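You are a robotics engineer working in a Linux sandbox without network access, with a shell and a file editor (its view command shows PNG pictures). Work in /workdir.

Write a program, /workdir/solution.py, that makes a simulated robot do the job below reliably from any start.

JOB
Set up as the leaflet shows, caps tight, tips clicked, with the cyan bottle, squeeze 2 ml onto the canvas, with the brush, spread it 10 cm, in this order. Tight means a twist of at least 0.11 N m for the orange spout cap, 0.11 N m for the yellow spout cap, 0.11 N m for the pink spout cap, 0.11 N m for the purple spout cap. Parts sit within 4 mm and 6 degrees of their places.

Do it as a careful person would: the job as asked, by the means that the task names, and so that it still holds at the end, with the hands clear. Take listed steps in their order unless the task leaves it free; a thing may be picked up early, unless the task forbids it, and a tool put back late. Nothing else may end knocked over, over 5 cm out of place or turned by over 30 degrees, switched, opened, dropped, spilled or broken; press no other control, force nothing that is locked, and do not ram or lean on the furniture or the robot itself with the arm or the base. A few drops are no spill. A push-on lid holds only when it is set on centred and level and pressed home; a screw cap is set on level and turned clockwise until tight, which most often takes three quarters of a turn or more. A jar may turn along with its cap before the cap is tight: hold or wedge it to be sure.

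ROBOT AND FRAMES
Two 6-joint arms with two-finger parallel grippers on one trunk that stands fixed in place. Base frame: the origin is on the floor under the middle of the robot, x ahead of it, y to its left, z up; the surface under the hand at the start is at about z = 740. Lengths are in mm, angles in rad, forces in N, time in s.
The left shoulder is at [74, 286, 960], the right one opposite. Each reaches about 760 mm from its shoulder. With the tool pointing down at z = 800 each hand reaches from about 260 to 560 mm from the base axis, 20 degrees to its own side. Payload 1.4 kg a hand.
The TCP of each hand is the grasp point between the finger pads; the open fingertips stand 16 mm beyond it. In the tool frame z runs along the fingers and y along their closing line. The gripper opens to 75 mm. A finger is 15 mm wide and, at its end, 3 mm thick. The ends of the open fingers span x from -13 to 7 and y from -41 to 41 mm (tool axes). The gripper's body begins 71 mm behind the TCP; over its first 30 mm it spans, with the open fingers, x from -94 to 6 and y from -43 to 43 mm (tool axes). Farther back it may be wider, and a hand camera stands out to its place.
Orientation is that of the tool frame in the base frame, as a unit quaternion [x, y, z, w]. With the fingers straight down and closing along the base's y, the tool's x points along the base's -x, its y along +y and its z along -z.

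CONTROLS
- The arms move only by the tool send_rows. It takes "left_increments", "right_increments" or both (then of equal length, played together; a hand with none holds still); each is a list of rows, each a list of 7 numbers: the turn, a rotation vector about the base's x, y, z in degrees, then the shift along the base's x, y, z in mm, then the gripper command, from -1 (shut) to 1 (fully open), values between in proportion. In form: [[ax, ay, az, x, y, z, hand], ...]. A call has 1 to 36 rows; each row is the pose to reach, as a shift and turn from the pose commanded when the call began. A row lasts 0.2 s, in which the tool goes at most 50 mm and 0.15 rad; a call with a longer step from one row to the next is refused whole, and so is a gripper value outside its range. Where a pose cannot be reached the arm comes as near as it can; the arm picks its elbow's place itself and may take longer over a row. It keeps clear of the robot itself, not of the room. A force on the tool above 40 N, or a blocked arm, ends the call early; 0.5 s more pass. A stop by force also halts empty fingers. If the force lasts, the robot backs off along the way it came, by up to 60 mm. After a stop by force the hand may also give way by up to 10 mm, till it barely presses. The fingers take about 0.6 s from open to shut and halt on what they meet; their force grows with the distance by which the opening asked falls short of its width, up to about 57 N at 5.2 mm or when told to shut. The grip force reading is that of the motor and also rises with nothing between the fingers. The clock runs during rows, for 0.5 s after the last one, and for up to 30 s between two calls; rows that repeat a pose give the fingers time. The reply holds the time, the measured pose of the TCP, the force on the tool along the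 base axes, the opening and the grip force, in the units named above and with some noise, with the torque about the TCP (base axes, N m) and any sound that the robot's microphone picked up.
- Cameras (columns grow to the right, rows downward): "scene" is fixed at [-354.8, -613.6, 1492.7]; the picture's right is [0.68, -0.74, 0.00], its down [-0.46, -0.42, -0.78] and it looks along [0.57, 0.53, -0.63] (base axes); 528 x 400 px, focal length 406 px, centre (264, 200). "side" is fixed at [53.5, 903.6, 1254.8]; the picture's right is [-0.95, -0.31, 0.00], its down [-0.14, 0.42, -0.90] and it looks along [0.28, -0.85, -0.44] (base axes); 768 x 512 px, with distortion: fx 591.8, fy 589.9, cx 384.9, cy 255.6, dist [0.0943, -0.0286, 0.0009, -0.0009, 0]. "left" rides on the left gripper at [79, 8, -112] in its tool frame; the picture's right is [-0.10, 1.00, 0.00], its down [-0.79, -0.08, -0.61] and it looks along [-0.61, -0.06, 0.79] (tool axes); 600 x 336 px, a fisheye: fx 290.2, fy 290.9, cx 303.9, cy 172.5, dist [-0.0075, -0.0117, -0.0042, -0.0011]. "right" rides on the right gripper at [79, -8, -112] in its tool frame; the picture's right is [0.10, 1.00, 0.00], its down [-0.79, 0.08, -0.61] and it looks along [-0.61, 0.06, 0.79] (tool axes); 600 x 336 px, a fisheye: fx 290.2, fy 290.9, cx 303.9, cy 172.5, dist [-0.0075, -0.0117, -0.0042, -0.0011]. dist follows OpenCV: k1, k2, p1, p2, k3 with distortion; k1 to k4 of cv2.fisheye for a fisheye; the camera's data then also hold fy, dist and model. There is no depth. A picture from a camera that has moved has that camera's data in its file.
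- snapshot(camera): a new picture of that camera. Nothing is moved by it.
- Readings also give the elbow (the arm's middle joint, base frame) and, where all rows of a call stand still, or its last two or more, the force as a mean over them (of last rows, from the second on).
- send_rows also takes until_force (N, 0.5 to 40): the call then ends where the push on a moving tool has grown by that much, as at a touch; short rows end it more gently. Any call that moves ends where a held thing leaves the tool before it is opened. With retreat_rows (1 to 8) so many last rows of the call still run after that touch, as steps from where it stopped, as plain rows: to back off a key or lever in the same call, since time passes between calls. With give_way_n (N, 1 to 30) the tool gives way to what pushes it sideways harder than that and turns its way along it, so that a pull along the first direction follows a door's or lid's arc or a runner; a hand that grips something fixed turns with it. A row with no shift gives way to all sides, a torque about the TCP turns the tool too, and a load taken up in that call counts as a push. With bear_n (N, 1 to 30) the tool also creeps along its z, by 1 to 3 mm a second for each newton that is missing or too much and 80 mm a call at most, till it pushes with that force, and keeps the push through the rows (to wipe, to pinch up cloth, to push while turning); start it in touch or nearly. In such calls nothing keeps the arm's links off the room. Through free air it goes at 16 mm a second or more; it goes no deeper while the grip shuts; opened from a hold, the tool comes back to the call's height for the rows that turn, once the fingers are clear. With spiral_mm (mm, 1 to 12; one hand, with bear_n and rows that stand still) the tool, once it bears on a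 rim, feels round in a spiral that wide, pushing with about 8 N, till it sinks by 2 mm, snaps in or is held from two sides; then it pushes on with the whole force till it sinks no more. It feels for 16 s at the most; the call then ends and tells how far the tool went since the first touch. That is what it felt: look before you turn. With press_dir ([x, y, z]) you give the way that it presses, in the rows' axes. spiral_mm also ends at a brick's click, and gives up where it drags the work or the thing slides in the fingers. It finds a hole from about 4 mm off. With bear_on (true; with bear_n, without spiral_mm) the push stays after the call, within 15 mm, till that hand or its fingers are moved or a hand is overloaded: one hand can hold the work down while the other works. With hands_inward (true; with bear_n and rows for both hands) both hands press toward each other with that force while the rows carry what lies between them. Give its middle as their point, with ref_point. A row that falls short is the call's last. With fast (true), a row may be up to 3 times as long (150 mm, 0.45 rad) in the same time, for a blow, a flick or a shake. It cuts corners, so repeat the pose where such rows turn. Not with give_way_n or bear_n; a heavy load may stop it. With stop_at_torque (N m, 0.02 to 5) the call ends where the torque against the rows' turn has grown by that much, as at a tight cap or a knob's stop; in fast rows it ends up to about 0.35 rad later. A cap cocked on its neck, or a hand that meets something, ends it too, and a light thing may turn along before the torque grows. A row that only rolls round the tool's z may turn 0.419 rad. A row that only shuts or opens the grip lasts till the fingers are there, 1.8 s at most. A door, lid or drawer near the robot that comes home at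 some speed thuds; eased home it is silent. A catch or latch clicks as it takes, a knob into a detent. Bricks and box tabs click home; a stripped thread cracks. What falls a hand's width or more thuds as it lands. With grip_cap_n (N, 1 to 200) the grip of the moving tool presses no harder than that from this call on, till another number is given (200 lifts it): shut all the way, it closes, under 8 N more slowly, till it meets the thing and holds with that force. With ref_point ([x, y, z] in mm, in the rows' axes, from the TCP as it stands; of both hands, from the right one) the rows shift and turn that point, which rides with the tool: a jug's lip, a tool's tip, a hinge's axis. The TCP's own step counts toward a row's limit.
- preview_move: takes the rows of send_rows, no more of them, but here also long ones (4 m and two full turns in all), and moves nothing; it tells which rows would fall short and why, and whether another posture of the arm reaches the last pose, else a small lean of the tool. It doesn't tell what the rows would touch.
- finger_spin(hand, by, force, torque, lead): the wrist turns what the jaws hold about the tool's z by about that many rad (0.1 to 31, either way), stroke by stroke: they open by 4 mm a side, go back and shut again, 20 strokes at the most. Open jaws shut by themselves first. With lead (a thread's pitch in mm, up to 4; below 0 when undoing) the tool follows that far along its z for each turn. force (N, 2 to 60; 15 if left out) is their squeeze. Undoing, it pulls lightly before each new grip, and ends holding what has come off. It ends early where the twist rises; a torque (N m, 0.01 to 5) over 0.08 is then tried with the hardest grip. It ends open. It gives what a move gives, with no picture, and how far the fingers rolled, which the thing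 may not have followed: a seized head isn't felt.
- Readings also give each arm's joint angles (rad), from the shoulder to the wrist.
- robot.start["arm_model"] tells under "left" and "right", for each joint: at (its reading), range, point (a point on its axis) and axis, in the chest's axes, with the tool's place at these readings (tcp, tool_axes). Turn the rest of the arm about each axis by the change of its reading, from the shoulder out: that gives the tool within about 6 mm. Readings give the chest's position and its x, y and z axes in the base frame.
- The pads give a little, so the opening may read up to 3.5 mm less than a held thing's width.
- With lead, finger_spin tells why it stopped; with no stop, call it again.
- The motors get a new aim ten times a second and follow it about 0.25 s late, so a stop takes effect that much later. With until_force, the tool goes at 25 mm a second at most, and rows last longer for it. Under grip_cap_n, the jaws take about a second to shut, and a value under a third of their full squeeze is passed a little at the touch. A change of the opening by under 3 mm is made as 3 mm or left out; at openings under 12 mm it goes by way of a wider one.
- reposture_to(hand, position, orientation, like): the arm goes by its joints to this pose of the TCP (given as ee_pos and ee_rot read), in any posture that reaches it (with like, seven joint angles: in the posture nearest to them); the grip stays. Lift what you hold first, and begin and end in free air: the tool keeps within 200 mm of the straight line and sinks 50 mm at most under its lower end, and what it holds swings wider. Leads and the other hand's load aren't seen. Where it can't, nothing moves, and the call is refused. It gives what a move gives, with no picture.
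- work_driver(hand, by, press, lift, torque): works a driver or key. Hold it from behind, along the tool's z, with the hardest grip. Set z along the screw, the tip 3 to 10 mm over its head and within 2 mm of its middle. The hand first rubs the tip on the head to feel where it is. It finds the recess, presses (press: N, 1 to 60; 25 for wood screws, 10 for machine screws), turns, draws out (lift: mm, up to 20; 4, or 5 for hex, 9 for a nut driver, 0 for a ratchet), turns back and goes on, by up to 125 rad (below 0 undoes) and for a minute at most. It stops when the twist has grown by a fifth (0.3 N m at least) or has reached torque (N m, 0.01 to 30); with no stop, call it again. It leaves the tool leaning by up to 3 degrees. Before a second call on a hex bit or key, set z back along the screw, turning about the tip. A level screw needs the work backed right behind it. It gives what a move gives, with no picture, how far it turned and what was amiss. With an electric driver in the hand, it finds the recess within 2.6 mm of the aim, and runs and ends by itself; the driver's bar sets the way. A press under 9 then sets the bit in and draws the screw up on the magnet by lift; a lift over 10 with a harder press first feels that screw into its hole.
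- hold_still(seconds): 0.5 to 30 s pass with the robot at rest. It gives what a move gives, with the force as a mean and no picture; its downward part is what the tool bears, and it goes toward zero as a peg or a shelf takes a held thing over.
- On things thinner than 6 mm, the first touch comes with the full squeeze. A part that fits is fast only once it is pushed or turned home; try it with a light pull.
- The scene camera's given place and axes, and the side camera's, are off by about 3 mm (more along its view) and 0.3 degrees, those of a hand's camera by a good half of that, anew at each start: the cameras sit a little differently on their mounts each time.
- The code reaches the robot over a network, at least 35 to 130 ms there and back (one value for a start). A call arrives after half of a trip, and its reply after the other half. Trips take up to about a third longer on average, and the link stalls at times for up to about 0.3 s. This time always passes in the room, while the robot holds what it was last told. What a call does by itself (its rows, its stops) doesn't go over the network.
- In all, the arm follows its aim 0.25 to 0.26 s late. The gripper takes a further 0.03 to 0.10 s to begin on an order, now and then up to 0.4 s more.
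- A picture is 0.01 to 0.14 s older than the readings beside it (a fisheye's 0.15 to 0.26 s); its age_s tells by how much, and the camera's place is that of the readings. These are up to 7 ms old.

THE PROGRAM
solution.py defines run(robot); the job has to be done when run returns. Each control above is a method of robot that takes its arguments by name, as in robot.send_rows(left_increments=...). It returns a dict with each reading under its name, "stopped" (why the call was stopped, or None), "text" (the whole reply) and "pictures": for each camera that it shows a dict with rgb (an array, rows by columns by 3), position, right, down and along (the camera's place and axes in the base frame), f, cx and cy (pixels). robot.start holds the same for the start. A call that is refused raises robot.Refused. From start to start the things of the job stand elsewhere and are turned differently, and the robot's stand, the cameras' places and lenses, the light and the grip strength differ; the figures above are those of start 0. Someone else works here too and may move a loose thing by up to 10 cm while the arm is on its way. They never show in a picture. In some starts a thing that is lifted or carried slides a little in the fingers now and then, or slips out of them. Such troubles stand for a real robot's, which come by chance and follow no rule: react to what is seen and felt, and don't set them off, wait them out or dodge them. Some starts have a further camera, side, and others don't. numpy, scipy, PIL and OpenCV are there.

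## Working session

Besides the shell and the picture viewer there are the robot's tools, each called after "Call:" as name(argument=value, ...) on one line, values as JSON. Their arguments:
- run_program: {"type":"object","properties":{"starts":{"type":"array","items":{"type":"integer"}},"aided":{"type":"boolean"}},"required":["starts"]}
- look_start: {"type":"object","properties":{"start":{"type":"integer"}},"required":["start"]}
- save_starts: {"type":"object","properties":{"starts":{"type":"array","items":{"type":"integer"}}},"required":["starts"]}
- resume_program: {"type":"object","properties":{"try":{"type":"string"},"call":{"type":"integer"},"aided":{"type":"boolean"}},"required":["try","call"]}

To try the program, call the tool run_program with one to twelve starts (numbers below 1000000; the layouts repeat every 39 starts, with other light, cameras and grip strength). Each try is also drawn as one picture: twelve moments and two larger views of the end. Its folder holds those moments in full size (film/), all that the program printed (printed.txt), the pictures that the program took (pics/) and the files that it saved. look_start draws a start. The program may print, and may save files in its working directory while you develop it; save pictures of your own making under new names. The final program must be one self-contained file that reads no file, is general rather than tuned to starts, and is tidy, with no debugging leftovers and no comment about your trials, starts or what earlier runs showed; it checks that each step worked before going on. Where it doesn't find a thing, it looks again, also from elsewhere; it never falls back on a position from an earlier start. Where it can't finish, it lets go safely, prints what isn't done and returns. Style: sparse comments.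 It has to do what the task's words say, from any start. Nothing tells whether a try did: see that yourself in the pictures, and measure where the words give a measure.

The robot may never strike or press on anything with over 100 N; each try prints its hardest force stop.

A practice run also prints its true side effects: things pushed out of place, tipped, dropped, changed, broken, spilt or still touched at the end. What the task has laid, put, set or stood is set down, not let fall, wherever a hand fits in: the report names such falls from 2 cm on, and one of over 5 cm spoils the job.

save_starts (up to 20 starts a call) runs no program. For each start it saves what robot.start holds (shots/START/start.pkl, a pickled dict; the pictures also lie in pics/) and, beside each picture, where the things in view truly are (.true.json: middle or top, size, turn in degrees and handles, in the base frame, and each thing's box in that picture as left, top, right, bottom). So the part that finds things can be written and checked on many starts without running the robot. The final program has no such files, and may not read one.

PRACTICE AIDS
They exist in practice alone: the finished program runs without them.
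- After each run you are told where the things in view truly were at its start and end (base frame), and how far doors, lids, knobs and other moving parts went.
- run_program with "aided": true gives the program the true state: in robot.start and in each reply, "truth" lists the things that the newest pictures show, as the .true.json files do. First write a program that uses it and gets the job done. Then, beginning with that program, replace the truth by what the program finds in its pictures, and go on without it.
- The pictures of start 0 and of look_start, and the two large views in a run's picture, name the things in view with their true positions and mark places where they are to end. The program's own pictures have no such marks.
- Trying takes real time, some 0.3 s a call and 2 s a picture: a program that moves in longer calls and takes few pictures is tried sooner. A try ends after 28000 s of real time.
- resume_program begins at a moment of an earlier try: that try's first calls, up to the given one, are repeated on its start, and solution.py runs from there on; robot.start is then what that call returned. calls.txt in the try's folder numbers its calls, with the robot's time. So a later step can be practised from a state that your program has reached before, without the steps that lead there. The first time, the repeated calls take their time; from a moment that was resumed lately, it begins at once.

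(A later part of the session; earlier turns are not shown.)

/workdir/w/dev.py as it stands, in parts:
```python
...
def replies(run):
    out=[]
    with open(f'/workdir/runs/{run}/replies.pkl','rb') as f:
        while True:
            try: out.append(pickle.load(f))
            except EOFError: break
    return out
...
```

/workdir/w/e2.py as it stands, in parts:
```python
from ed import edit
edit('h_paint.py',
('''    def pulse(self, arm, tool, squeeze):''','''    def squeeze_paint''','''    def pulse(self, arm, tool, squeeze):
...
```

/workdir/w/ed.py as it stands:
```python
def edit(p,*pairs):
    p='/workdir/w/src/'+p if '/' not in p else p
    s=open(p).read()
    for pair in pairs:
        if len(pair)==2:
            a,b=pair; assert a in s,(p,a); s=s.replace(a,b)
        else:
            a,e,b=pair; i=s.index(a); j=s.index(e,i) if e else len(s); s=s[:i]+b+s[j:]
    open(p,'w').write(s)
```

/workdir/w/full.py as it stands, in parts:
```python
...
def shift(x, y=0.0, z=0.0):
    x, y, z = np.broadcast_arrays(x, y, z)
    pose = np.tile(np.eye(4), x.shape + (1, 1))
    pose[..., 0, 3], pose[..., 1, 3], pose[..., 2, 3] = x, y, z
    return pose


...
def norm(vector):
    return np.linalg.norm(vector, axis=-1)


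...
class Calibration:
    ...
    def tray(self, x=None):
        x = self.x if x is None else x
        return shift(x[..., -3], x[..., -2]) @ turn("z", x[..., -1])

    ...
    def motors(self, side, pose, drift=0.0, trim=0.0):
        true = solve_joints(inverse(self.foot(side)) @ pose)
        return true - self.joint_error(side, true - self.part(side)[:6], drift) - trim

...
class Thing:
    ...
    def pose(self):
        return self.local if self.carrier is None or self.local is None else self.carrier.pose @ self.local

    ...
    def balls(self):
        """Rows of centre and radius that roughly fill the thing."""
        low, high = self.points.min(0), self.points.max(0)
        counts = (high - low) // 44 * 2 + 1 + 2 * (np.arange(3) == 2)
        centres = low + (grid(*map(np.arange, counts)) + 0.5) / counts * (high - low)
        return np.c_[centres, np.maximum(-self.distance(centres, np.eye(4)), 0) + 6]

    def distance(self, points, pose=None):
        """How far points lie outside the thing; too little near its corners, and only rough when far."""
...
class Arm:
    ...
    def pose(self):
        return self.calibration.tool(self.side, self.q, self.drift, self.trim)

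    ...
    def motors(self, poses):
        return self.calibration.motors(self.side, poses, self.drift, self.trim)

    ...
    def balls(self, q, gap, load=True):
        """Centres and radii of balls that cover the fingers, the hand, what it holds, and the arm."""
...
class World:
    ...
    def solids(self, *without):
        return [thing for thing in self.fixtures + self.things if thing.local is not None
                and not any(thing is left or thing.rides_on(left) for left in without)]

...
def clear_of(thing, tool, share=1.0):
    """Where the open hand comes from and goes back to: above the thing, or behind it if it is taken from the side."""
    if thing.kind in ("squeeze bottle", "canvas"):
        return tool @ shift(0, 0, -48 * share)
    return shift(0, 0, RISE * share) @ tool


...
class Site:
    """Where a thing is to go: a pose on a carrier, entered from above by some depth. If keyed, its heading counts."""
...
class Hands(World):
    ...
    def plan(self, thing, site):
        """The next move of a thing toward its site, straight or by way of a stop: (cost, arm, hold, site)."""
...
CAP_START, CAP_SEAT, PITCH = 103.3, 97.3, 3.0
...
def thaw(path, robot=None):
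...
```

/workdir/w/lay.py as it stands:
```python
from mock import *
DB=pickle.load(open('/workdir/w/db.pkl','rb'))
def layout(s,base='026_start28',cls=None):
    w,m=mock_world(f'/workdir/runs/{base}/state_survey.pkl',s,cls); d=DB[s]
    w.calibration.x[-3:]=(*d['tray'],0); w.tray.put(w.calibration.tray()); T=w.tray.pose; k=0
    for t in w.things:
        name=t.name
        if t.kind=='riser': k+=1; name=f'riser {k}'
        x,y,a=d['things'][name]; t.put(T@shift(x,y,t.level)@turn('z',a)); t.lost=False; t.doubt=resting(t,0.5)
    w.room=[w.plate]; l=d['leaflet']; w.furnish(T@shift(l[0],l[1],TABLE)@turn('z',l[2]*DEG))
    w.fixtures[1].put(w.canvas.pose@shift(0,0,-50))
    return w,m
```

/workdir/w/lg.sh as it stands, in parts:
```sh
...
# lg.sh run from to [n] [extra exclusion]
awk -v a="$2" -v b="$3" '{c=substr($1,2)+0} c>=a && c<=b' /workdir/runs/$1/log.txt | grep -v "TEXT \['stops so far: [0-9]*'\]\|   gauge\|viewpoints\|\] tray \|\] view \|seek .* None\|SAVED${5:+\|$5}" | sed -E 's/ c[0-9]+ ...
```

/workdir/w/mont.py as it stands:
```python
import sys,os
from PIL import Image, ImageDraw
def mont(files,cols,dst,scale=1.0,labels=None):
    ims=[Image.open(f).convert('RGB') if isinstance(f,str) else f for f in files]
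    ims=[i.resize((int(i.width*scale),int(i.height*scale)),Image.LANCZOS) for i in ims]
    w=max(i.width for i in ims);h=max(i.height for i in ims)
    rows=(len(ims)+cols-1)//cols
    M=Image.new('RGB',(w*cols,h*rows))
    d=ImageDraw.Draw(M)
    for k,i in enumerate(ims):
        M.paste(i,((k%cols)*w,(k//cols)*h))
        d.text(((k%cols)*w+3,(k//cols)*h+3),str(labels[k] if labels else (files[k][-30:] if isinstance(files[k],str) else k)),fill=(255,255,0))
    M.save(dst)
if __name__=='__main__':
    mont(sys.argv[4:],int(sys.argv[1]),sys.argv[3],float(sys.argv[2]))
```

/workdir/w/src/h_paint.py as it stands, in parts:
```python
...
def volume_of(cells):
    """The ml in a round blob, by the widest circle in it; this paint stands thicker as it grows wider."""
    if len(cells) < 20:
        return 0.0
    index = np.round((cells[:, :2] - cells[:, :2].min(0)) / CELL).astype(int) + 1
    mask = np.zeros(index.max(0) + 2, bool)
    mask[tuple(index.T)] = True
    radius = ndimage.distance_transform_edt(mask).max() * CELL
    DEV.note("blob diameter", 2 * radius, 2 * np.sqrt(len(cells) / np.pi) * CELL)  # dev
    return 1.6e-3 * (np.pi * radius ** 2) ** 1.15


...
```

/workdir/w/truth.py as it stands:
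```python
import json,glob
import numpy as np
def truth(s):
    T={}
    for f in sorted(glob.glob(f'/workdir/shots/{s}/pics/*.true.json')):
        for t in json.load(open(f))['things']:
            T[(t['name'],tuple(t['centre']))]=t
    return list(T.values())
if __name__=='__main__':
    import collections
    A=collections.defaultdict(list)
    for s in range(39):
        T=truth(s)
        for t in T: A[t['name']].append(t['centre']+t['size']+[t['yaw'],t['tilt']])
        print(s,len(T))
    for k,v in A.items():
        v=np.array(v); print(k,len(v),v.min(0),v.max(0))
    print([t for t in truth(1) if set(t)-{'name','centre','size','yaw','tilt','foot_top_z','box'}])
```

View /tmp/m.png

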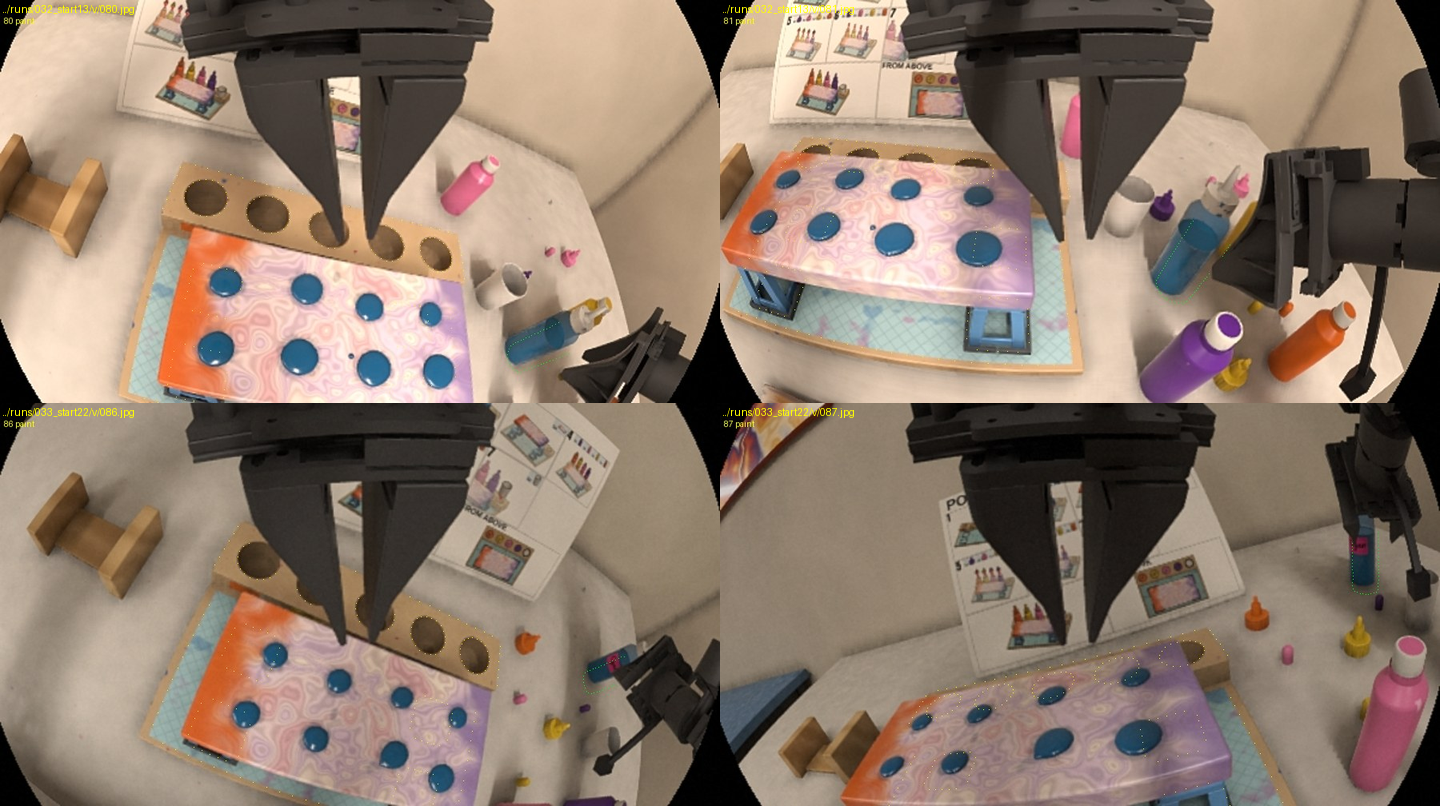

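```bash
cd /workdir/w; python - <<'E'
from ed import edit
edit('h_paint.py',('1.6e-3 * (np.pi','1.3e-3 * (np.pi'),('"""The ml in a round blob, by the widest circle in it; this paint stands thicker as it grows wider."""','"""A low guess at the ml in a round blob, by the widest circle in it; a wider blob also stands thicker."""'))
E
for s in 13 17; do grep "STEP [sccb][qyhp]\|STEP drip\|TROUBLE\|GAVE\|DROP\|SMEAR\|PLACED canvas\|DOSE " ../runs/029_start$s/log.txt | sed -E 's/ t[0-9]+ c[0-9]+//' | cut -c1-150 | uniq -f1 | tail -24; echo; done
```

```text
[57] DROP riser [414.75 323.45 853.16] lean 0.20
[61] TROUBLE the riser slipped from the fingers
[150] PLACED canvas [-0.9  -0.48  0.    0.    0.    1.1 ] | TRUE [427.0, -1.0, 823.0] yaw -89.0 tilt 0 [433.72   1.06]
[241] DROP orange cap [564.74 138.3  888.06] lean 0.28
[245] TROUBLE the orange cap slipped from the fingers
[530] DROP pink tip [ 648.8  -195.56  856.5 ] lean 0.51
[534] TROUBLE the pink tip slipped from the fingers
[586] STEP drip cup
[605] STEP checking the canvas
[608] PLACED canvas [0.78 0.81 0.   0.   0.   0.67] | TRUE [428.0, -1.0, 823.0] yaw -89.0 tilt 0 [431.8   -0.78]
[608] STEP squeezing the paint
[618] TROUBLE the cyan bottle slipped from the fingers
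[665] DOSE 12.00 volume 0.96 [ 2.8 48.1  1. ]
[667] TROUBLE the cyan bottle slipped from the fingers
[735] TROUBLE the cyan bottle cannot be brought to its place
[867] GAVE UP squeezing the paint the cyan bottle cannot be brought to its place
[867] STEP cyan bottle back
[931] TROUBLE the cyan bottle cannot be brought to its place
[1188] GAVE UP cyan bottle back the cyan bottle cannot be brought to its place
[1188] STEP spreading the paint
[1247] TROUBLE the brush was not found
[1484] GAVE UP spreading the paint the brush was not found
[1543] TROUBLE the brush was not found
[1777] GAVE UP brush back the brush was not found

[668] STEP checking the canvas
[671] PLACED canvas [-0.67 -2.25  0.    0.    0.    0.49] | TRUE [529.0, -1.0, 823.0] yaw -90.0 tilt 0 [534.84  -6.52]
[671] STEP squeezing the paint
[679] DROP cyan bottle [ 584.36 -357.31  836.13] lean 53.69
[683] TROUBLE the cyan bottle slipped from the fingers
[719] DOSE 12.00 volume 2.04 [-14.54  46.19   1.  ]
[726] STEP cyan bottle back
[728] STEP spreading the paint
[762] PLACED canvas [ 18.24 -34.43   0.     0.     0.     0.6 ] | TRUE [548.0, -34.0, 823.0] yaw -89.0 tilt 0 [535.    -6.48]
[762] SMEAR 87.69
[762] TROUBLE the paint is not spread far enough
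[797] PLACED canvas [ 19.15 -33.34   0.     0.     0.     0.64] | TRUE [549.0, -33.0, 823.0] yaw -90.0 tilt 0 [535.26  -5.84]
[797] SMEAR 97.69
[797] TROUBLE the paint is not spread far enough
[832] PLACED canvas [ 19.56 -33.9    0.     0.     0.     0.53] | TRUE [549.0, -33.0, 823.0] yaw -90.0 tilt 0 [535.28  -5.62]
[832] SMEAR 97.69
[832] TROUBLE the paint is not spread far enough
[867] PLACED canvas [ 19.39 -34.24   0.     0.     0.     0.53] | TRUE [549.0, -34.0, 823.0] yaw -90.0 tilt 0 [535.26  -5.52]
[867] SMEAR 97.69
[867] TROUBLE the paint is not spread far enough
[902] PLACED canvas [ 19.71 -34.23   0.     0.     0.     0.58] | TRUE [549.0, -34.0, 823.0] yaw -90.0 tilt 0 [535.27  -5.66]
[902] SMEAR 98.19
[902] TROUBLE the paint is not spread far enough
[902] GAVE UP spreading the paint the paint is not spread far enough
```

```bash
cd /workdir/w; awk '{c=substr($1,2)+0} c>=719 && c<=762' ../runs/029_start17/log.txt | grep -v "   gauge\|\] tray \|SAVED\|TEXT \['stops so far: [0-9]*'\]\|viewpoints\|slid?" | sed -E 's/ c[0-9]+\]/]/; s/np.float64//g; s/([0-9]\.[0-9]{2})[0-9]+/\1/g; s/  +/ /g; s/ T \[[^]]*\]//; s/lag \[[^]]*\] //' | cut -c1-150 | head -80; grep "painting" ../runs/029_start17/log.txt
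```

```text
[719 t1792] view 224 left - tray [534.84 -6.52 -0.38]
[719 t1792] blob diameter 25.30 26.52
[719 t1792] blob diameter 25.30 26.52
[719 t1792] DOSE 12.00 volume 2.04 [-14.54 46.19 1. ]
[720 t1796] sent l miss [-3.1 -1.3 -1.2] gap 10.00 gf 0.00 F [0.9, -0.2, 0.6] 
[721 t1803] sent r miss [ 1.9 -1.6 6.4] gap 43.70 gf 6.10 F [1.4, -0.3, -2.0] 
[722 t1803] view 225 right - tray [534.84 -6.52 -0.38]
[722 t1803] measured cyan bottle ((0.95), (45.0)) [ 454.36 -439. 759.15] lean 1.60 
[723 t1807] sent r miss [ 2.7 -1.7 3.8] gap 43.60 gf 5.40 F [0.3, 0.1, -3.8] 
[723 t1807] settle [ 2.66 -1.68 3.85 -3.55 -16.31 -0.67]
[724 t1808] sent r miss [-0.7 0.7 -2.5] gap 43.60 gf 6.00 F [-3.9, 2.5, 5.5] 
[724 t1808] down [ 0.83 -0.59 -0.29 -0.11 -0.23 -0.04]
[725 t1810] sent r miss [ 1. -0.5 -0. ] gap 56.60 gf 0.00 F [-0.91, 0.55, 0.02] 
[726 t1812] sent r miss [-0.2 -0.4 2.1] gap 56.60 gf 0.10 F [3.5, -2.5, -3.3] 
[726 t1812] STEP cyan bottle back
[727 t1816] sent r miss [ 0.9 -0.7 -0.8] gap 10.60 gf 0.00 F [0.9, -1.1, 0.2] 
[728 t1816] view 226 right - tray [534.84 -6.52 -0.38]
[728 t1816] refit cyan bottle 0.61 49.00 [-0.2 -1.12 0.03 -0. 0. 0. ] [1.15 0.93]
[728 t1816] STEP spreading the paint
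[729 t1820] sent l miss [-0.5 -1.1 -0.4] gap 10.00 gf 0.10 F [-0.5, 0.7, -0.4] 
[730 t1820] view 227 left placed tray [535.34 -6.53 -0.49]
[730 t1820] refit brush 0.97 102.00 [ 1.16 0.22 0.01 0. -0. -2.76] [0.45 0.75]
[731 t1825] sent r miss [-0.1 -0.2 -2.2] gap 33.50 gf 0.10 F [1.3, -0.5, 0.8] 
[732 t1825] view 228 right - tray [535.34 -6.53 -0.49]
[732 t1825] refit brush 0.73 87.00 [ 0.16 -1.02 0.21 -0. 0. 0.53] [0.73 1. ]
[733 t1829] sent r miss [2.2 0.5 1.3] gap 33.50 gf 0.00 F [2.8, 1.8, -2.6] 
[733 t1829] settle [ 2.26 0.53 1.33 3.5 -4.62 -4.79]
[734 t1831] sent r miss [ 0.1 0.4 -0.1] gap 33.50 gf 0.00 F [-0.8, 0.5, -0.7] 
[734 t1831] at grasp [ 0.15 0.42 -0.05] [386.45 29.97 740.47]
[735 t1832] sent r miss [ 0.3 0.2 -0.1] gap 21.60 gf 58.60 F [-1.19, -1.1, 0.13] {'grip_cap_n': 200.0} 
[736 t1833] sent r miss [2.5 2.2 6.1] gap 21.60 gf 59.00 F [-1.2, -0.7, -1.4] 
[737 t1838] sent r miss [ 2.1 -0.8 -0.7] gap 21.60 gf 59.00 F [-2.0, -0.6, -2.0] 
[738 t1840] sent l miss [ 2.6 -0.2 -2.4] gap 10.00 gf 0.10 F [-1.7, -0.4, -0.7] 
[739 t1840] view 229 left placed tray [535.11 -6.47 -0.48]
[740 t1840] view 230 right - tray [535.11 -6.47 -0.48]
[740 t1840] measured brush ((0.94), (109.0)) [460.18 -45.41 907.77] lean 21.85 
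[741 t1845] sent r miss [0.8 0.3 2.6] gap 21.60 gf 58.80 F [1.8, 1.5, 1.0] 
[741 t1845] settle [ 0.86 0.35 2.57 5.68 -6.44 -0.11]
[742 t1852] sent r miss [-0.5 -1.4 -0.2] gap 21.60 gf 58.90 F [0.8, 1.3, -1.6] 
[745 t1854] sent r miss [1.5 0.1 4.8] gap 21.60 gf 58.70 F [-1.7, 0.6, -3.6] 
[746 t1856] sent r miss [ 0.5 2.2 -0.8] gap 21.60 gf 58.90 F [-1.3, -1.6, -1.0] 
[747 t1856] view 233 left placed tray [535. -6.48 -0.48]
[748 t1856] view 234 right - tray [535. -6.48 -0.48]
[748 t1856] measured brush ((0.94), (108.0)) [463.31 -49.08 906.55] lean 21.65 
[749 t1861] sent r miss [1.2 1.6 1. ] gap 21.60 gf 58.50 F [1.3, 0.1, -0.5] 
[749 t1861] settle [ 1.24 1.65 1.02 4.79 -1.69 -0.44]
[750 t1868] sent r miss [-2.3 -1.4 -0.8] gap 21.60 gf 58.90 F [0.6, 0.2, 0.2] 
[753 t1870] sent r miss [ 0.3 -1. 3.2] gap 21.60 gf 59.30 F [3.0, 1.6, -1.6] 
[754 t1874] sent l miss [-1. 0.6 -1. ] gap 10.00 gf 0.20 F [1.4, -0.2, 0.2] 
[755 t1878] sent r miss [-2.7 0.6 -3. ] gap 21.60 gf 58.90 F [-0.1, 0.2, 0.3] 
[756 t1878] view 237 right - tray [535. -6.48 -0.48]
[756 t1878] measured brush ((0.93), (58.0)) [389.83 27.15 767.85] lean 0.19 
[757 t1882] sent r miss [-1.8 0.7 -0.1] gap 21.60 gf 58.70 F [0.0, 0.5, 0.8] 
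[757 t1882] settle [-1.77 0.74 -0.04 5.11 -0.92 5.28]
[758 t1883] sent r miss [-0.2 -0.3 -3. ] gap 21.60 gf 59.00 F [-1.2, -0.5, 1.8] 
[758 t1883] down [ 0.45 0.24 0.17 -0.2 -0.22 0.1 ]
[759 t1884] sent r miss [-0.2 -0.8 -3. ] gap 31.60 gf 0.10 F [-1.6, -1.12, 2.08] 
[760 t1886] sent r miss [0.5 0.9 3.2] gap 31.60 gf 0.10 F [0.3, 0.8, -1.4] 
[761 t1891] sent r miss [-0.5 1.2 -3.5] gap 9.30 gf 0.00 F [-1.7, -2.9, -0.7] 
[762 t1891] view 238 right - tray [535. -6.48 -0.48]
[762 t1891] refit canvas 0.56 50.00 [ 18.5 -32.25 -0.02 0.02 -0.01 0.03] [1. 1.24]
[762 t1891] PLACED canvas [ 18.24 -34.43 0. 0. 0. 0.6 ] | TRUE [548.0, -34.0, 823.0] yaw -89.0 tilt 0 [535. -6.48]
[762 t1891] SMEAR 87.69
[762 t1891] TROUBLE the paint is not spread far enough
[671 t1681 c168] painting 1 7.48 1.95 right 42.00 60.00 22.00 20.00
[671 t1681 c169] painting -1 7.15 7.28 left 42.00 -156.00 40.00 82.00
```

```bash
cd /workdir/w; ls ../runs/029_start17/v | awk -F. '$1+0>=222 && $1+0<=240' | tr '\n' ' '; cd ../runs/029_start17/v; python /workdir/w/mont.py 3 0.62 /tmp/m.png 224.jpg 229.jpg 231.jpg 232.jpg 235.jpg 236.jpg
```

```text
222.jpg 223.jpg 224.jpg 225.jpg 228.jpg 229.jpg 230.jpg 231.jpg 232.jpg 233.jpg 234.jpg 235.jpg 236.jpg 237.jpg 238.jpg 240.jpg 
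```

View /tmp/m.png

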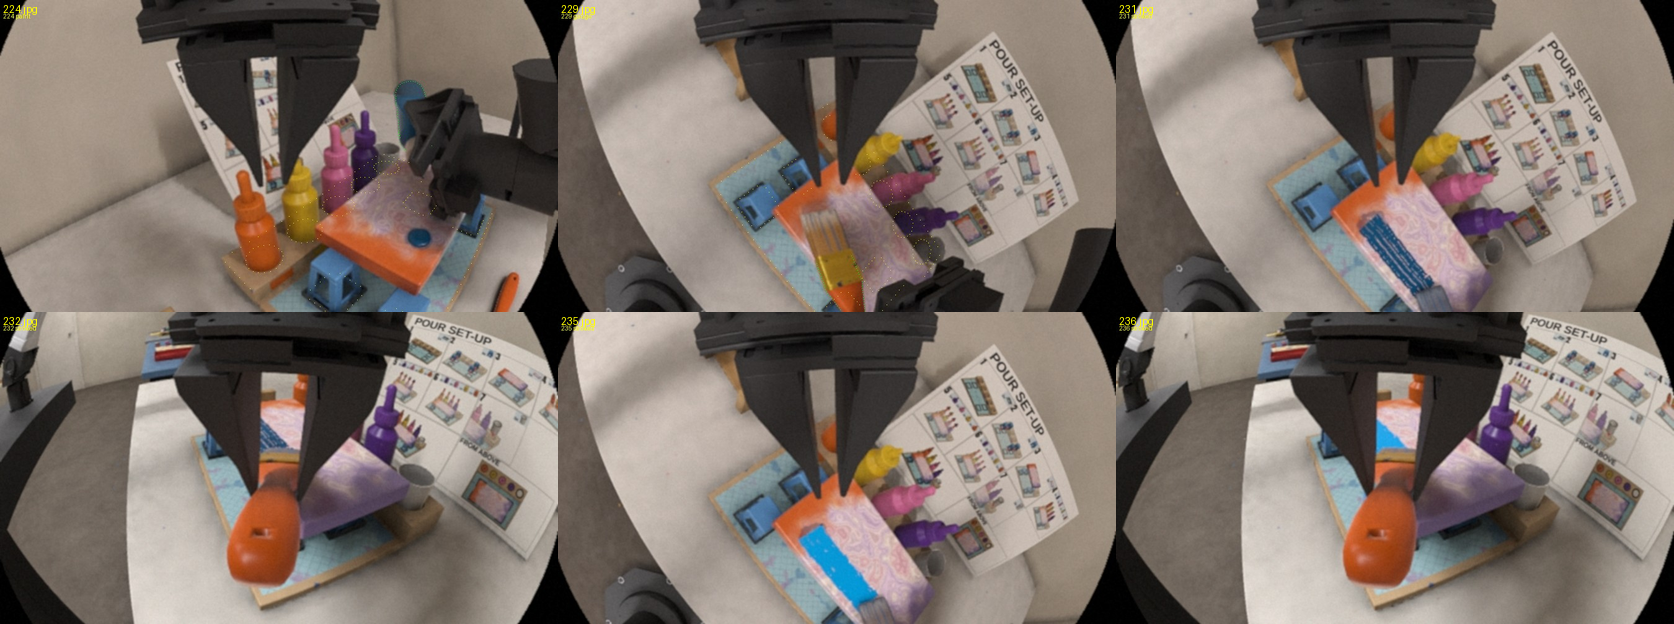

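```bash
cd /workdir/w; awk '{c=substr($1,2)+0} c>=700 && c<=718' ../runs/029_start17/log.txt | grep -v "   gauge\|\] tray \|SAVED\|TEXT \['stops so far: [0-9]*'\]\|viewpoints\|slid?\|\] view" | sed -E 's/ c[0-9]+\]/]/; s/np.float64//g; s/([0-9]\.[0-9]{2})[0-9]+/\1/g; s/  +/ /g; s/ T \[[^]]*\]//; s/lag \[[^]]*\] //' | cut -c1-150 | tail -17;  cd ../runs/029_start17/v; python /workdir/w/mont.py 2 0.8 /tmp/m.png 222.jpg 223.jpg
```

```text
[704 t1758] refit cyan bottle 0.75 57.00 [ 1.52 -1.45 0.05 0. -0. 0. ] [1.13 1.06]
[705 t1763] sent r miss [ 2.4 -1.9 3.4] gap 59.20 gf 0.20 F [0.8, 1.1, 0.3] 
[706 t1763] refit cyan bottle 0.74 66.00 [-0.28 0.54 0.27 0. -0.01 0. ] [1.28 0.87]
[707 t1768] sent r miss [ 3.5 -1.4 3.6] gap 59.20 gf 0.00 F [0.2, 0.6, -0.5] 
[707 t1768] settle [ 3.53 -1.44 3.63 -7.95 -10.59 1.37]
[708 t1770] sent r miss [ 1. -0.9 2. ] gap 59.20 gf 0.10 F [0.1, -0.6, 2.4] 
[708 t1770] at grasp [ 0.97 -0.92 1.97] [ 459.06 -442.72 740.6 ]
[709 t1772] sent r miss [ 0.2 -0.3 1.6] gap 43.80 gf 6.90 F [0.04, 0.04, -0.33] {'grip_cap_n': 2.0} 
[710 t1774] sent r miss [ 4.1 -1.3 7.8] gap 43.80 gf 6.50 F [0.8, 0.3, -5.6] 
[711 t1774] measured cyan bottle ((0.95), (45.0)) [ 452.89 -441.06 766.55] lean 1.49 
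[712 t1782] sent r miss [ 0.1 -1.4 -5.5] gap 43.70 gf 5.60 F [-0.7, -1.6, 0.5] 
[713 t1785] sent l miss [ 0.3 -2.2 -3. ] gap 10.00 gf 0.00 F [-2.9, 1.0, -0.4] 
[714 t1785] measured cyan bottle ((0.90), (63.0)) [597.82 -84.69 922.01] lean 106.82 
[715 t1787] sent r miss [-1.1 -1.6 -7. ] gap 43.70 gf 6.30 F [1.5, -0.7, 0.9] 
[716 t1788] sent r miss [-1.1 -1.8 -6.4] gap 43.70 gf 11.40 F [-3.2, -4.1, 2.5] {'grip_cap_n': 12.0} 
[717 t1790] sent r miss [-0.9 -1. -6.7] gap 43.70 gf 6.40 F [1.4, 0.5, 0.0] {'grip_cap_n': 2.0} 
[718 t1792] sent r miss [ 1.3 -0.9 7.2] gap 43.70 gf 6.60 F [-5.5, -1.9, -0.5] 
```

View /tmp/m.png

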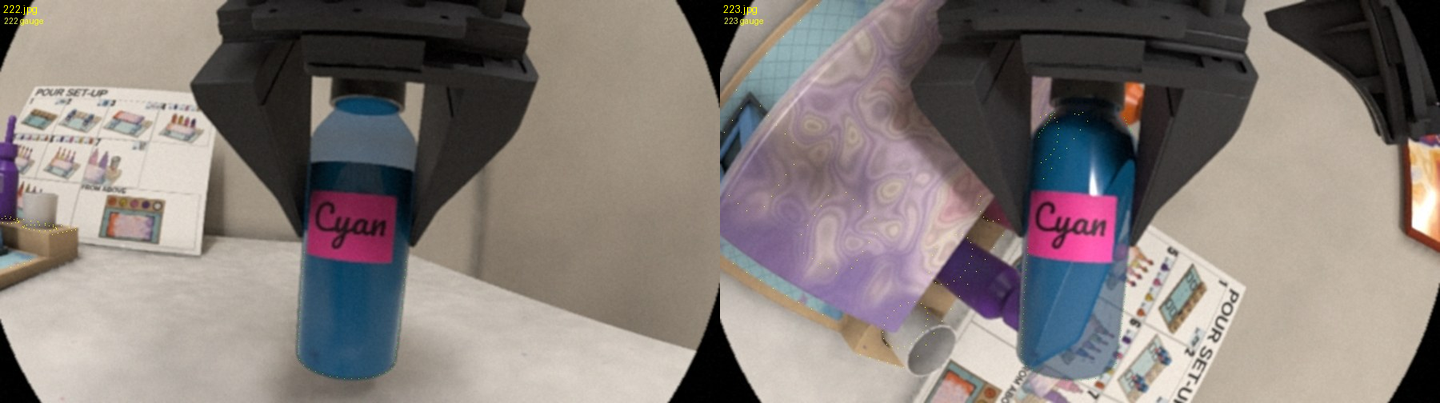

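```bash
cd /workdir/w; cat > t84.py <<'E'
from dev import *
R=replies(sys.argv[1]); last=None
for i,(n,k,r) in enumerate(R):
    T=r.get('truth') or []
    if isinstance(T,dict): T=T.get('things',T)
    for t in T:
        if sys.argv[2] in t['name'] and i>=int(sys.argv[3]):
            c=np.array(t['centre'])
            if last is None or norm(c-last)>2.5: print(i,'last same',li if last is not None else '',c,t.get('yaw')); last=c
            li=i
E
python t84.py 029_start17 canvas 600; python t84.py 029_start13 canvas 600; python t84.py 029_start25 canvas 200;python t84.py 029_start28 canvas 200; python t84.py 029_start26 canvas 200; python t84.py 029_start14 canvas 200;
```

```text
600 last same  [529.  -1. 823.] -90.0
712 last same 711 [531.   1. 823.] -90.0
718 last same 717 [548. -33. 823.] -89.0
600 last same  [428.  -1. 823.] -89.0
617 last same 616 [431.   0. 823.] -90.0
636 last same 635 [441.   5. 823.] -92.0
666 last same 665 [444.   5. 823.] -93.0
200 last same  [529.   0. 823.] -90.0
287 last same 286 [534.   0. 823.] -87.0
289 last same 288 [545.   1. 823.] -86.0
591 last same 590 [542.   2. 823.] -88.0
603 last same 602 [542.   2. 843.] -88.0
604 last same 603 [532.   2. 848.] -89.0
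608 last same 607 [528.   1. 829.] -90.0
611 last same 610 [526.  -1. 824.] -90.0
200 last same  [479. 102. 823.] -90.0
651 last same 650 [480. 102. 856.] -89.0
653 last same 652 [480.  99. 860.] -90.0
657 last same 656 [477.  99. 839.] -90.0
660 last same 659 [479. 100. 830.] -90.0
662 last same 661 [479. 100. 823.] -89.0
200 last same  [429. 100. 823.] -89.0
200 last same  [479.  52. 823.] -90.0
681 last same 680 [480.  51. 826.] -90.0
682 last same 681 [481.  51. 865.] -90.0
683 last same 682 [478.  47. 870.] -91.0
687 last same 686 [473.  48. 848.] -93.0
690 last same 689 [477.  50. 830.] -90.0
692 last same 691 [471.  50. 823.] -89.0
701 last same 700 [471.  50. 826.] -89.0
702 last same 701 [473.  50. 866.] -89.0
703 last same 702 [485.  48. 876.] -90.0
707 last same 706 [478.  48. 850.] -90.0
710 last same 709 [485.  50. 840.] -90.0
713 last same 712 [484.  50. 830.] -90.0
715 last same 714 [482.  49. 823.] -89.0
717 last same 716 [481.  54. 823.] -88.0
725 last same 724 [483.  53. 865.] -88.0
726 last same 725 [484.  46. 874.] -90.0
730 last same 729 [480.  47. 848.] -90.0
736 last same 735 [483.  46. 834.] -90.0
738 last same 737 [481.  46. 823.] -89.0
748 last same 747 [483.  45. 866.] -88.0
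749 last same 748 [480.  45. 872.] -90.0
753 last same 752 [479.  49. 847.] -90.0
756 last same 755 [481.  49. 849.] -90.0
759 last same 758 [481.  49. 836.] -90.0
761 last same 760 [479.  48. 823.] -89.0
928 last same 927 [481.  51. 823.] -89.0
```

```bash
cd /workdir/w; awk '{c=substr($1,2)+0} c>=270 && c<=292' ../runs/029_start25/log.txt | grep -v "   gauge\|\] tray \|SAVED\|TEXT \['stops so far: [0-9]*'\]\|viewpoints\|slid?\|\] view" | sed -E 's/ c[0-9]+\]/]/; s/np.float64//g; s/([0-9]\.[0-9]{2})[0-9]+/\1/g; s/  +/ /g; s/ T \[[^]]*\]//' | cut -c1-190 | tail -32
```

```text
[276 t676] TRUTH orange spout tip [369.0, -131.0, 749.0] 69.00 0
[277 t678] sent l lag [ 0. -12. 4. -9. 1. 1.] miss [2.3 0.3 5.9] gap 44.60 gf 0.10 F [-0.2, -0.4, 1.3] 
[277 t678] give 9.51
[278 t684] sent l lag [-4. 6. 0. -5. 8. -1.] miss [ 0.5 -0.6 -3.3] gap 45.00 gf 0.10 F [4.5, -0.9, -0.7] {'grip_cap_n': 200} 
[279 t684] TRUTH short orange bottle [657.0, 136.0, 809.0] -139.00 0
[279 t684] TRUTH orange spout cap [657.0, 136.0, 871.0] 32.00 0
[279 t684] TRUTH orange spout tip [369.0, -131.0, 749.0] 69.00 0
[280 t691] sent l lag [-3. 10. -6. 10. 5. -3.] miss [-1.1 -0.2 -5.5] gap 45.60 gf 0.00 F [3.2, -0.4, 0.8] {'grip_cap_n': 200} 
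[281 t691] TRUTH short orange bottle [657.0, 135.0, 809.0] 178.00 0
[281 t691] TRUTH orange spout cap [657.0, 135.0, 871.0] -11.00 0
[281 t691] TRUTH orange spout tip [369.0, -131.0, 749.0] 69.00 0
[282 t697] sent l lag [-3. 10. -8. 8. 1. -2.] miss [-0.3 -0.9 -4.3] gap 44.60 gf 0.10 F [3.3, -1.3, 0.9] {'grip_cap_n': 200} 
[283 t697] TRUTH short orange bottle [659.0, 136.0, 809.0] 136.00 0
[283 t697] TRUTH orange spout cap [659.0, 136.0, 871.0] -54.00 0
[283 t697] TRUTH orange spout tip [369.0, -131.0, 749.0] 69.00 0
[284 t697] cap height 96.58
[285 t699] sent l lag [ -3. -7. -11. 10. 2. -1.] miss [ 1. -1.2 6.1] gap 44.60 gf 0.10 F [0.1, -0.4, -1.0] 
[285 t699] STEP yellow cap
[285 t699] plan yellow cap 25.24 right [369.48 -86.34] 46.00
[286 t705] sent l lag [ 2. -2. -1. 3. -5. 2.] miss [-0.2 -0.2 1. ] gap 44.60 gf 0.10 F [-1.2, -1.5, -2.4] 
[287 t712] sent r lag [ -3. 39. 31. -23. -18. 9.] miss [ -8. -7.5 -31.3] gap 46.20 gf 0.00 F [-0.2, 0.3, 8.1] 
[288 t712] refit yellow cap 0.96 94.00 [-0.47 -0.51 -0.05 -0.01 0. 0. ] [0.85 0.81]
[288 t712] refit cyan bottle 0.02 46.00 [0. 0. 0. 0. 0. 0.] [4. 4.]
[288 t712] refit pink tip 0.00 26.00 [0. 0. 0. 0. 0. 0.] [4. 4.]
[288 t712] seek cyan bottle (0.9, array([ 582.14, -268.43, 740.04]))
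[288 t712] seek pink tip None
[289 t716] sent r lag [ 2. 80. 38. -0. -47. 14.] miss [-21.9 -12.3 -59.4] gap 46.20 gf 0.00 F [-4.4, -1.2, 13.0] 
[289 t716] settle [-21.85 -12.3 -59.4 -58.04 100.92 -33.13]
[289 t716] TROUBLE something is in the hand's way
[290 t717] sent r lag [ 1. 79. 40. -1. -47. 10.] miss [-22.1 -13. -59.4] gap 58.30 gf 0.10 F [-3.82, -1.65, 12.87] 
[291 t720] sent r lag [ 4. -10. 17. -9. -3. 2.] miss [-1.1 1. -0.1] gap 58.30 gf 0.10 F [11.5, 3.0, -0.3] 
[292 t724] sent r lag [ -4. -11. 5. -5. 5. -6.] miss [-0.3 -2.2 3.6] gap 10.50 gf 0.10 F [3.3, 0.3, 0.5] 
```

```bash
cd /workdir/w; cat > t85.py <<'E'
from dev import *
w=thaw('/workdir/runs/029_start25/state_orange_cap.pkl')
cap=w.caps[1]; print(cap.pose[:3,3], w.cyan.pose[:3,3], w.tray.pose[:3,3])
cost,arm,hold,end=w.plan(cap,Site(w.bottles[1], shift(0, 0, CAP_START), 110 - CAP_START))
tool=cap.pose@hold
for t in tool, clear_of(cap,tool):
    q=arm.motors(t); c,r=arm.balls(q,46); print('q',q)
    for th in w.solids()+w.room:
        d=th.distance(c)-r
        if d.min()<25: print(th.name,d.argmin(),len(r),'%.1f'%d.min(),c[d.argmin()])
E
python t85.py; grep "^\[288 .*view" ../runs/029_start25/log.txt; ls ../runs/029_start25/film
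```

```text
[ 667.3  -225.27  739.91] [ 590.15 -268.31  740.04] [518.76   4.85   0.  ]
q [ 0.24  1.28  0.8   0.51 -0.63  0.77]
tray 18 51 5.1 [ 660.86 -173.92  797.8 ]
canvas 39 51 17.1 [ 569.55 -144.02  796.19]
riser 40 51 4.1 [ 550.8  -138.95  780.77]
cyan bottle 21 51 3.7 [ 630.14 -238.27  819.34]
yellow cap 0 51 5.7 [ 683.37 -207.94  745.47]
q [ 0.24  1.22  0.77  0.58 -0.63  0.77]
canvas 40 51 2.1 [ 550.79 -138.95  812.77]
riser 40 51 6.9 [ 550.79 -138.95  812.77]
cyan bottle 19 51 3.0 [ 614.44 -228.97  829.8 ]
yellow cap 0 51 14.0 [ 683.36 -207.94  777.47]
[288 t712 c94] view 96 right - tray [518.76   4.85   0.46]
00_0s.png
01_84s.png
02_178s.png
03_286s.png
04_447s.png
05_677s.png
06_895s.png
07_964s.png
08_1113s.png
09_1247s.png
10_1407s.png
11_1707s.png
```

```bash
cd /workdir/w; cat > t86.py <<'E'
import glob,re,sys
rows=[];n=0
for f in sorted(glob.glob('/workdir/runs/02[59]_*/log.txt')+glob.glob('/workdir/runs/03[4-9]_*/log.txt')+glob.glob('/workdir/runs/04*/log.txt')):
    cur=None
    for l in open(f):
        m=re.match(r'\[(\d+) .*\] (plan|set aside) (.*?) ([\d.]+|inf) (left|right|None) (.*)',l)
        if m:
            n+=1; cur=[f.split('/')[-2],m[1],m[2],m[3],float(m[4]),m[6][:30],[]]; rows.append(cur)
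        elif 'TROUBLE' in l and cur: cur[-1].append(l.split('TROUBLE')[1].strip()[:30])
        elif 'STEP' in l: cur=None
print(n)
for r in rows:
    if 15<r[4]<1e9: print(*r)
E
python t86.py | uniq -f2 | cut -c1-140 | head -50; cat t63.py
```

```text
564
029_start25 285 plan yellow cap 25.24 [369.48 -86.34] 46.00 ["something is in the hand's way"]
029_start25 294 plan yellow cap 24.85 [369.44 -87.22] 37.00 []
029_start25 358 set aside pink cap 28.16 66.00 []
029_start3 378 plan pink cap 16.71 direct 55.00 []
from lay import *
DEV.note=lambda *a:None
def go(w,thing,site,out):
    legs=[]
    try:
        for _ in range(4):
            cost,arm,hold,end=w.plan(thing,site); legs.append('%s%.0f/%.0f'%(arm.side[0],180-lean(hold)/DEG,cost))
            if end is site: break
            thing.put(end.pose)
    except Failed as e: legs.append('FAIL'); cost=99
    if 'FAIL' in legs or float(legs[0].split('/')[1])>19: out.append(f"{thing.name}@{thing.pose[0,3]:.0f},{thing.pose[1,3]:.0f}:{'>'.join(legs)}")
    thing.put(site.pose,site.carrier)
for s in map(int,sys.argv[1:]):
    w,m=layout(s); out=[]; sw=[]
    for k in range(4):
        site=Site(w.tray,shift(*FRAMES[k],MAT),5.0); W=w.risers[k:]; W.sort(key=lambda r:w.leg(r,Site(None,r.pose),site)[0]); w.risers[k:]=W; go(w,W[0],site,out)
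    w.canvas.put(w.tray.pose@shift(0,0,CANVAS_LEVEL),w.tray)
    for k in range(4): go(w,w.bottles[k],Site(w.tray,shift(*HOLES[k],MAT),RACK_TOP-MAT),out)
    for k in range(4):
        go(w,w.caps[k],Site(w.bottles[k],shift(0,0,CAP_START),110-CAP_START),out); w.caps[k].local=shift(0,0,CAP_SEAT)
        try: a,h,lo,hi=w.sweep(w.caps[k]); sw.append('%s%.0f/%.0f'%(a.side[0],180-lean(h)/DEG,(hi-lo)/DEG))
        except Failed: sw.append('FAIL')
    for k in range(4): go(w,w.tips[k],Site(w.caps[k],shift(0,0,29.5),10.5),out)
    go(w,w.cup,Site(w.tray,shift(*HOLES[4],MAT),RACK_TOP-MAT),out)
    w.spot,w.way=w.plan_painting(); a=w.plan_squeeze(apply(w.canvas.pose,w.spot)[0]); b=w.plan_stroke(*apply(w.canvas.pose,[w.spot-15*w.way,w.spot+118*w.way]))
    print(s,w.tray.pose[:2,3].round(),'sweep',*sw,'| sq %.0f'%a[0],('dip %.0f'%(lean(a[3])/DEG-90) if len(a)>1 else ''),'br %.0f |'%b[0],*out,flush=True)
```

```bash
cd /workdir/w; awk '{c=substr($1,2)+0} c>=666 && c<=740' ../runs/029_start13/log.txt | grep "plan\|measured\|TROUBLE\|seek cyan [^N]\|refit cyan\|down\|grip_cap" | sed -E 's/ t[0-9]+ c[0-9]+\]/]/; s/np.float64//g; s/([0-9]\.[0-9]{2})[0-9]+/\1/g; s/  +/ /g; s/ F \[.*T \[[^]]*\]//; s/lag \[[^]]*\] //' | cut -c1-140 | head -34
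```

```text
[666] sent r miss [ 0.7 -3. -6.2] gap 15.10 gf 0.00 stopped in row 7 (right hand): the held thing left the tool; the commanded pose is now t
[666] TEXT ['heard: thud', 'stopped in row 7 (right hand): the held thing left the tool; the commanded pose is now the measured one']
[667] TROUBLE the cyan bottle slipped from the fingers
[669] seek cyan bottle (0.69, array([275.73, 151.31, 761.97]))
[673] seek cyan bottle (0.81, array([275.67, 151.45, 761.95]))
[675] refit cyan bottle 1.00 91.00 [-0.18 -0.64 -0.11 0.01 0. -0.01] [0.48 0.52]
[675] plan cyan bottle 10.27 left [283.77 -58.76] 66.00
[677] refit cyan bottle 1.00 105.00 [-0.28 0.5 -0.22 0.01 0.01 -0.07] [0.37 0.41]
[680] sent l miss [-0.1 1.3 -0.9] gap 43.10 gf 2.30 {'grip_cap_n': 2.0} 
[684] measured cyan bottle ((0.98), (45.0)) [285.12 -57.05 764.64] lean 0.69 
[686] down [ 0.52 -2.33 2.58 -0.81 -0.5 -0.18]
[690] refit cyan bottle 0.73 36.00 [ 1.5 -4.03 -0.01 0.01 0.01 -0. ] [1.1 1.1]
[690] plan cyan bottle 9.65 left [283.72 1.32] 46.00
[692] refit cyan bottle 1.00 65.00 [ 0.6 -1.54 0.34 -0. -0. -0. ] [0.84 1.17]
[695] sent l miss [-0.7 -0.4 0.2] gap 42.60 gf 6.10 {'grip_cap_n': 2.0} 
[699] measured cyan bottle ((0.92), (46.0)) [281.91 5.99 760.25] lean 1.43 
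[701] down [ 2.29 -1.7 1.39 -0.65 -0.3 0.06]
[705] refit cyan bottle 0.73 40.00 [-0.13 1.44 0.02 -0. 0. -0. ] [0.45 0.73]
[705] plan cyan bottle 9.63 right [284.32 61.43] 46.00
[708] refit cyan bottle 0.87 58.00 [-0.4 0.69 0.19 -0.01 -0. 0. ] [0.8 1.09]
[712] sent r miss [ 0.5 -1.8 -1.7] gap 43.40 gf 3.90 {'grip_cap_n': 2.0} 
[715] measured cyan bottle ((0.97), (48.0)) [282.93 56.94 762.84] lean 0.97 
[717] down [-1.01 -1.21 -0.1 -0.07 -0.05 0.06]
[722] refit cyan bottle 0.79 36.00 [ 0.07 -0.14 0.03 -0. -0. 0. ] [0.61 0.55]
[722] plan cyan bottle 9.58 right [284.54 61.08] 46.00
[725] refit cyan bottle 0.99 65.00 [0.58 0.69 0.18 0. 0.03 0. ] [0.81 1.08]
[728] sent r miss [-0.7 0.4 -0.1] gap 42.80 gf 5.50 {'grip_cap_n': 2.0} 
[731] measured cyan bottle ((0.98), (47.0)) [283.05 59.56 765.07] lean 0.66 
[733] down [-1.19 -0.11 -0.04 -0.09 -0.07 0.14]
[735] TROUBLE the cyan bottle cannot be brought to its place
[738] refit cyan bottle 0.80 36.00 [ 1.13 -0.7 0.03 -0.01 -0. 0. ] [0.61 0.58]
[739] refit cyan bottle 0.80 36.00 [-0.03 -0.04 0.04 -0.01 -0. 0. ] [0.6 0.54]
[739] plan cyan bottle 9.58 right [284.58 60.93] 46.00
```

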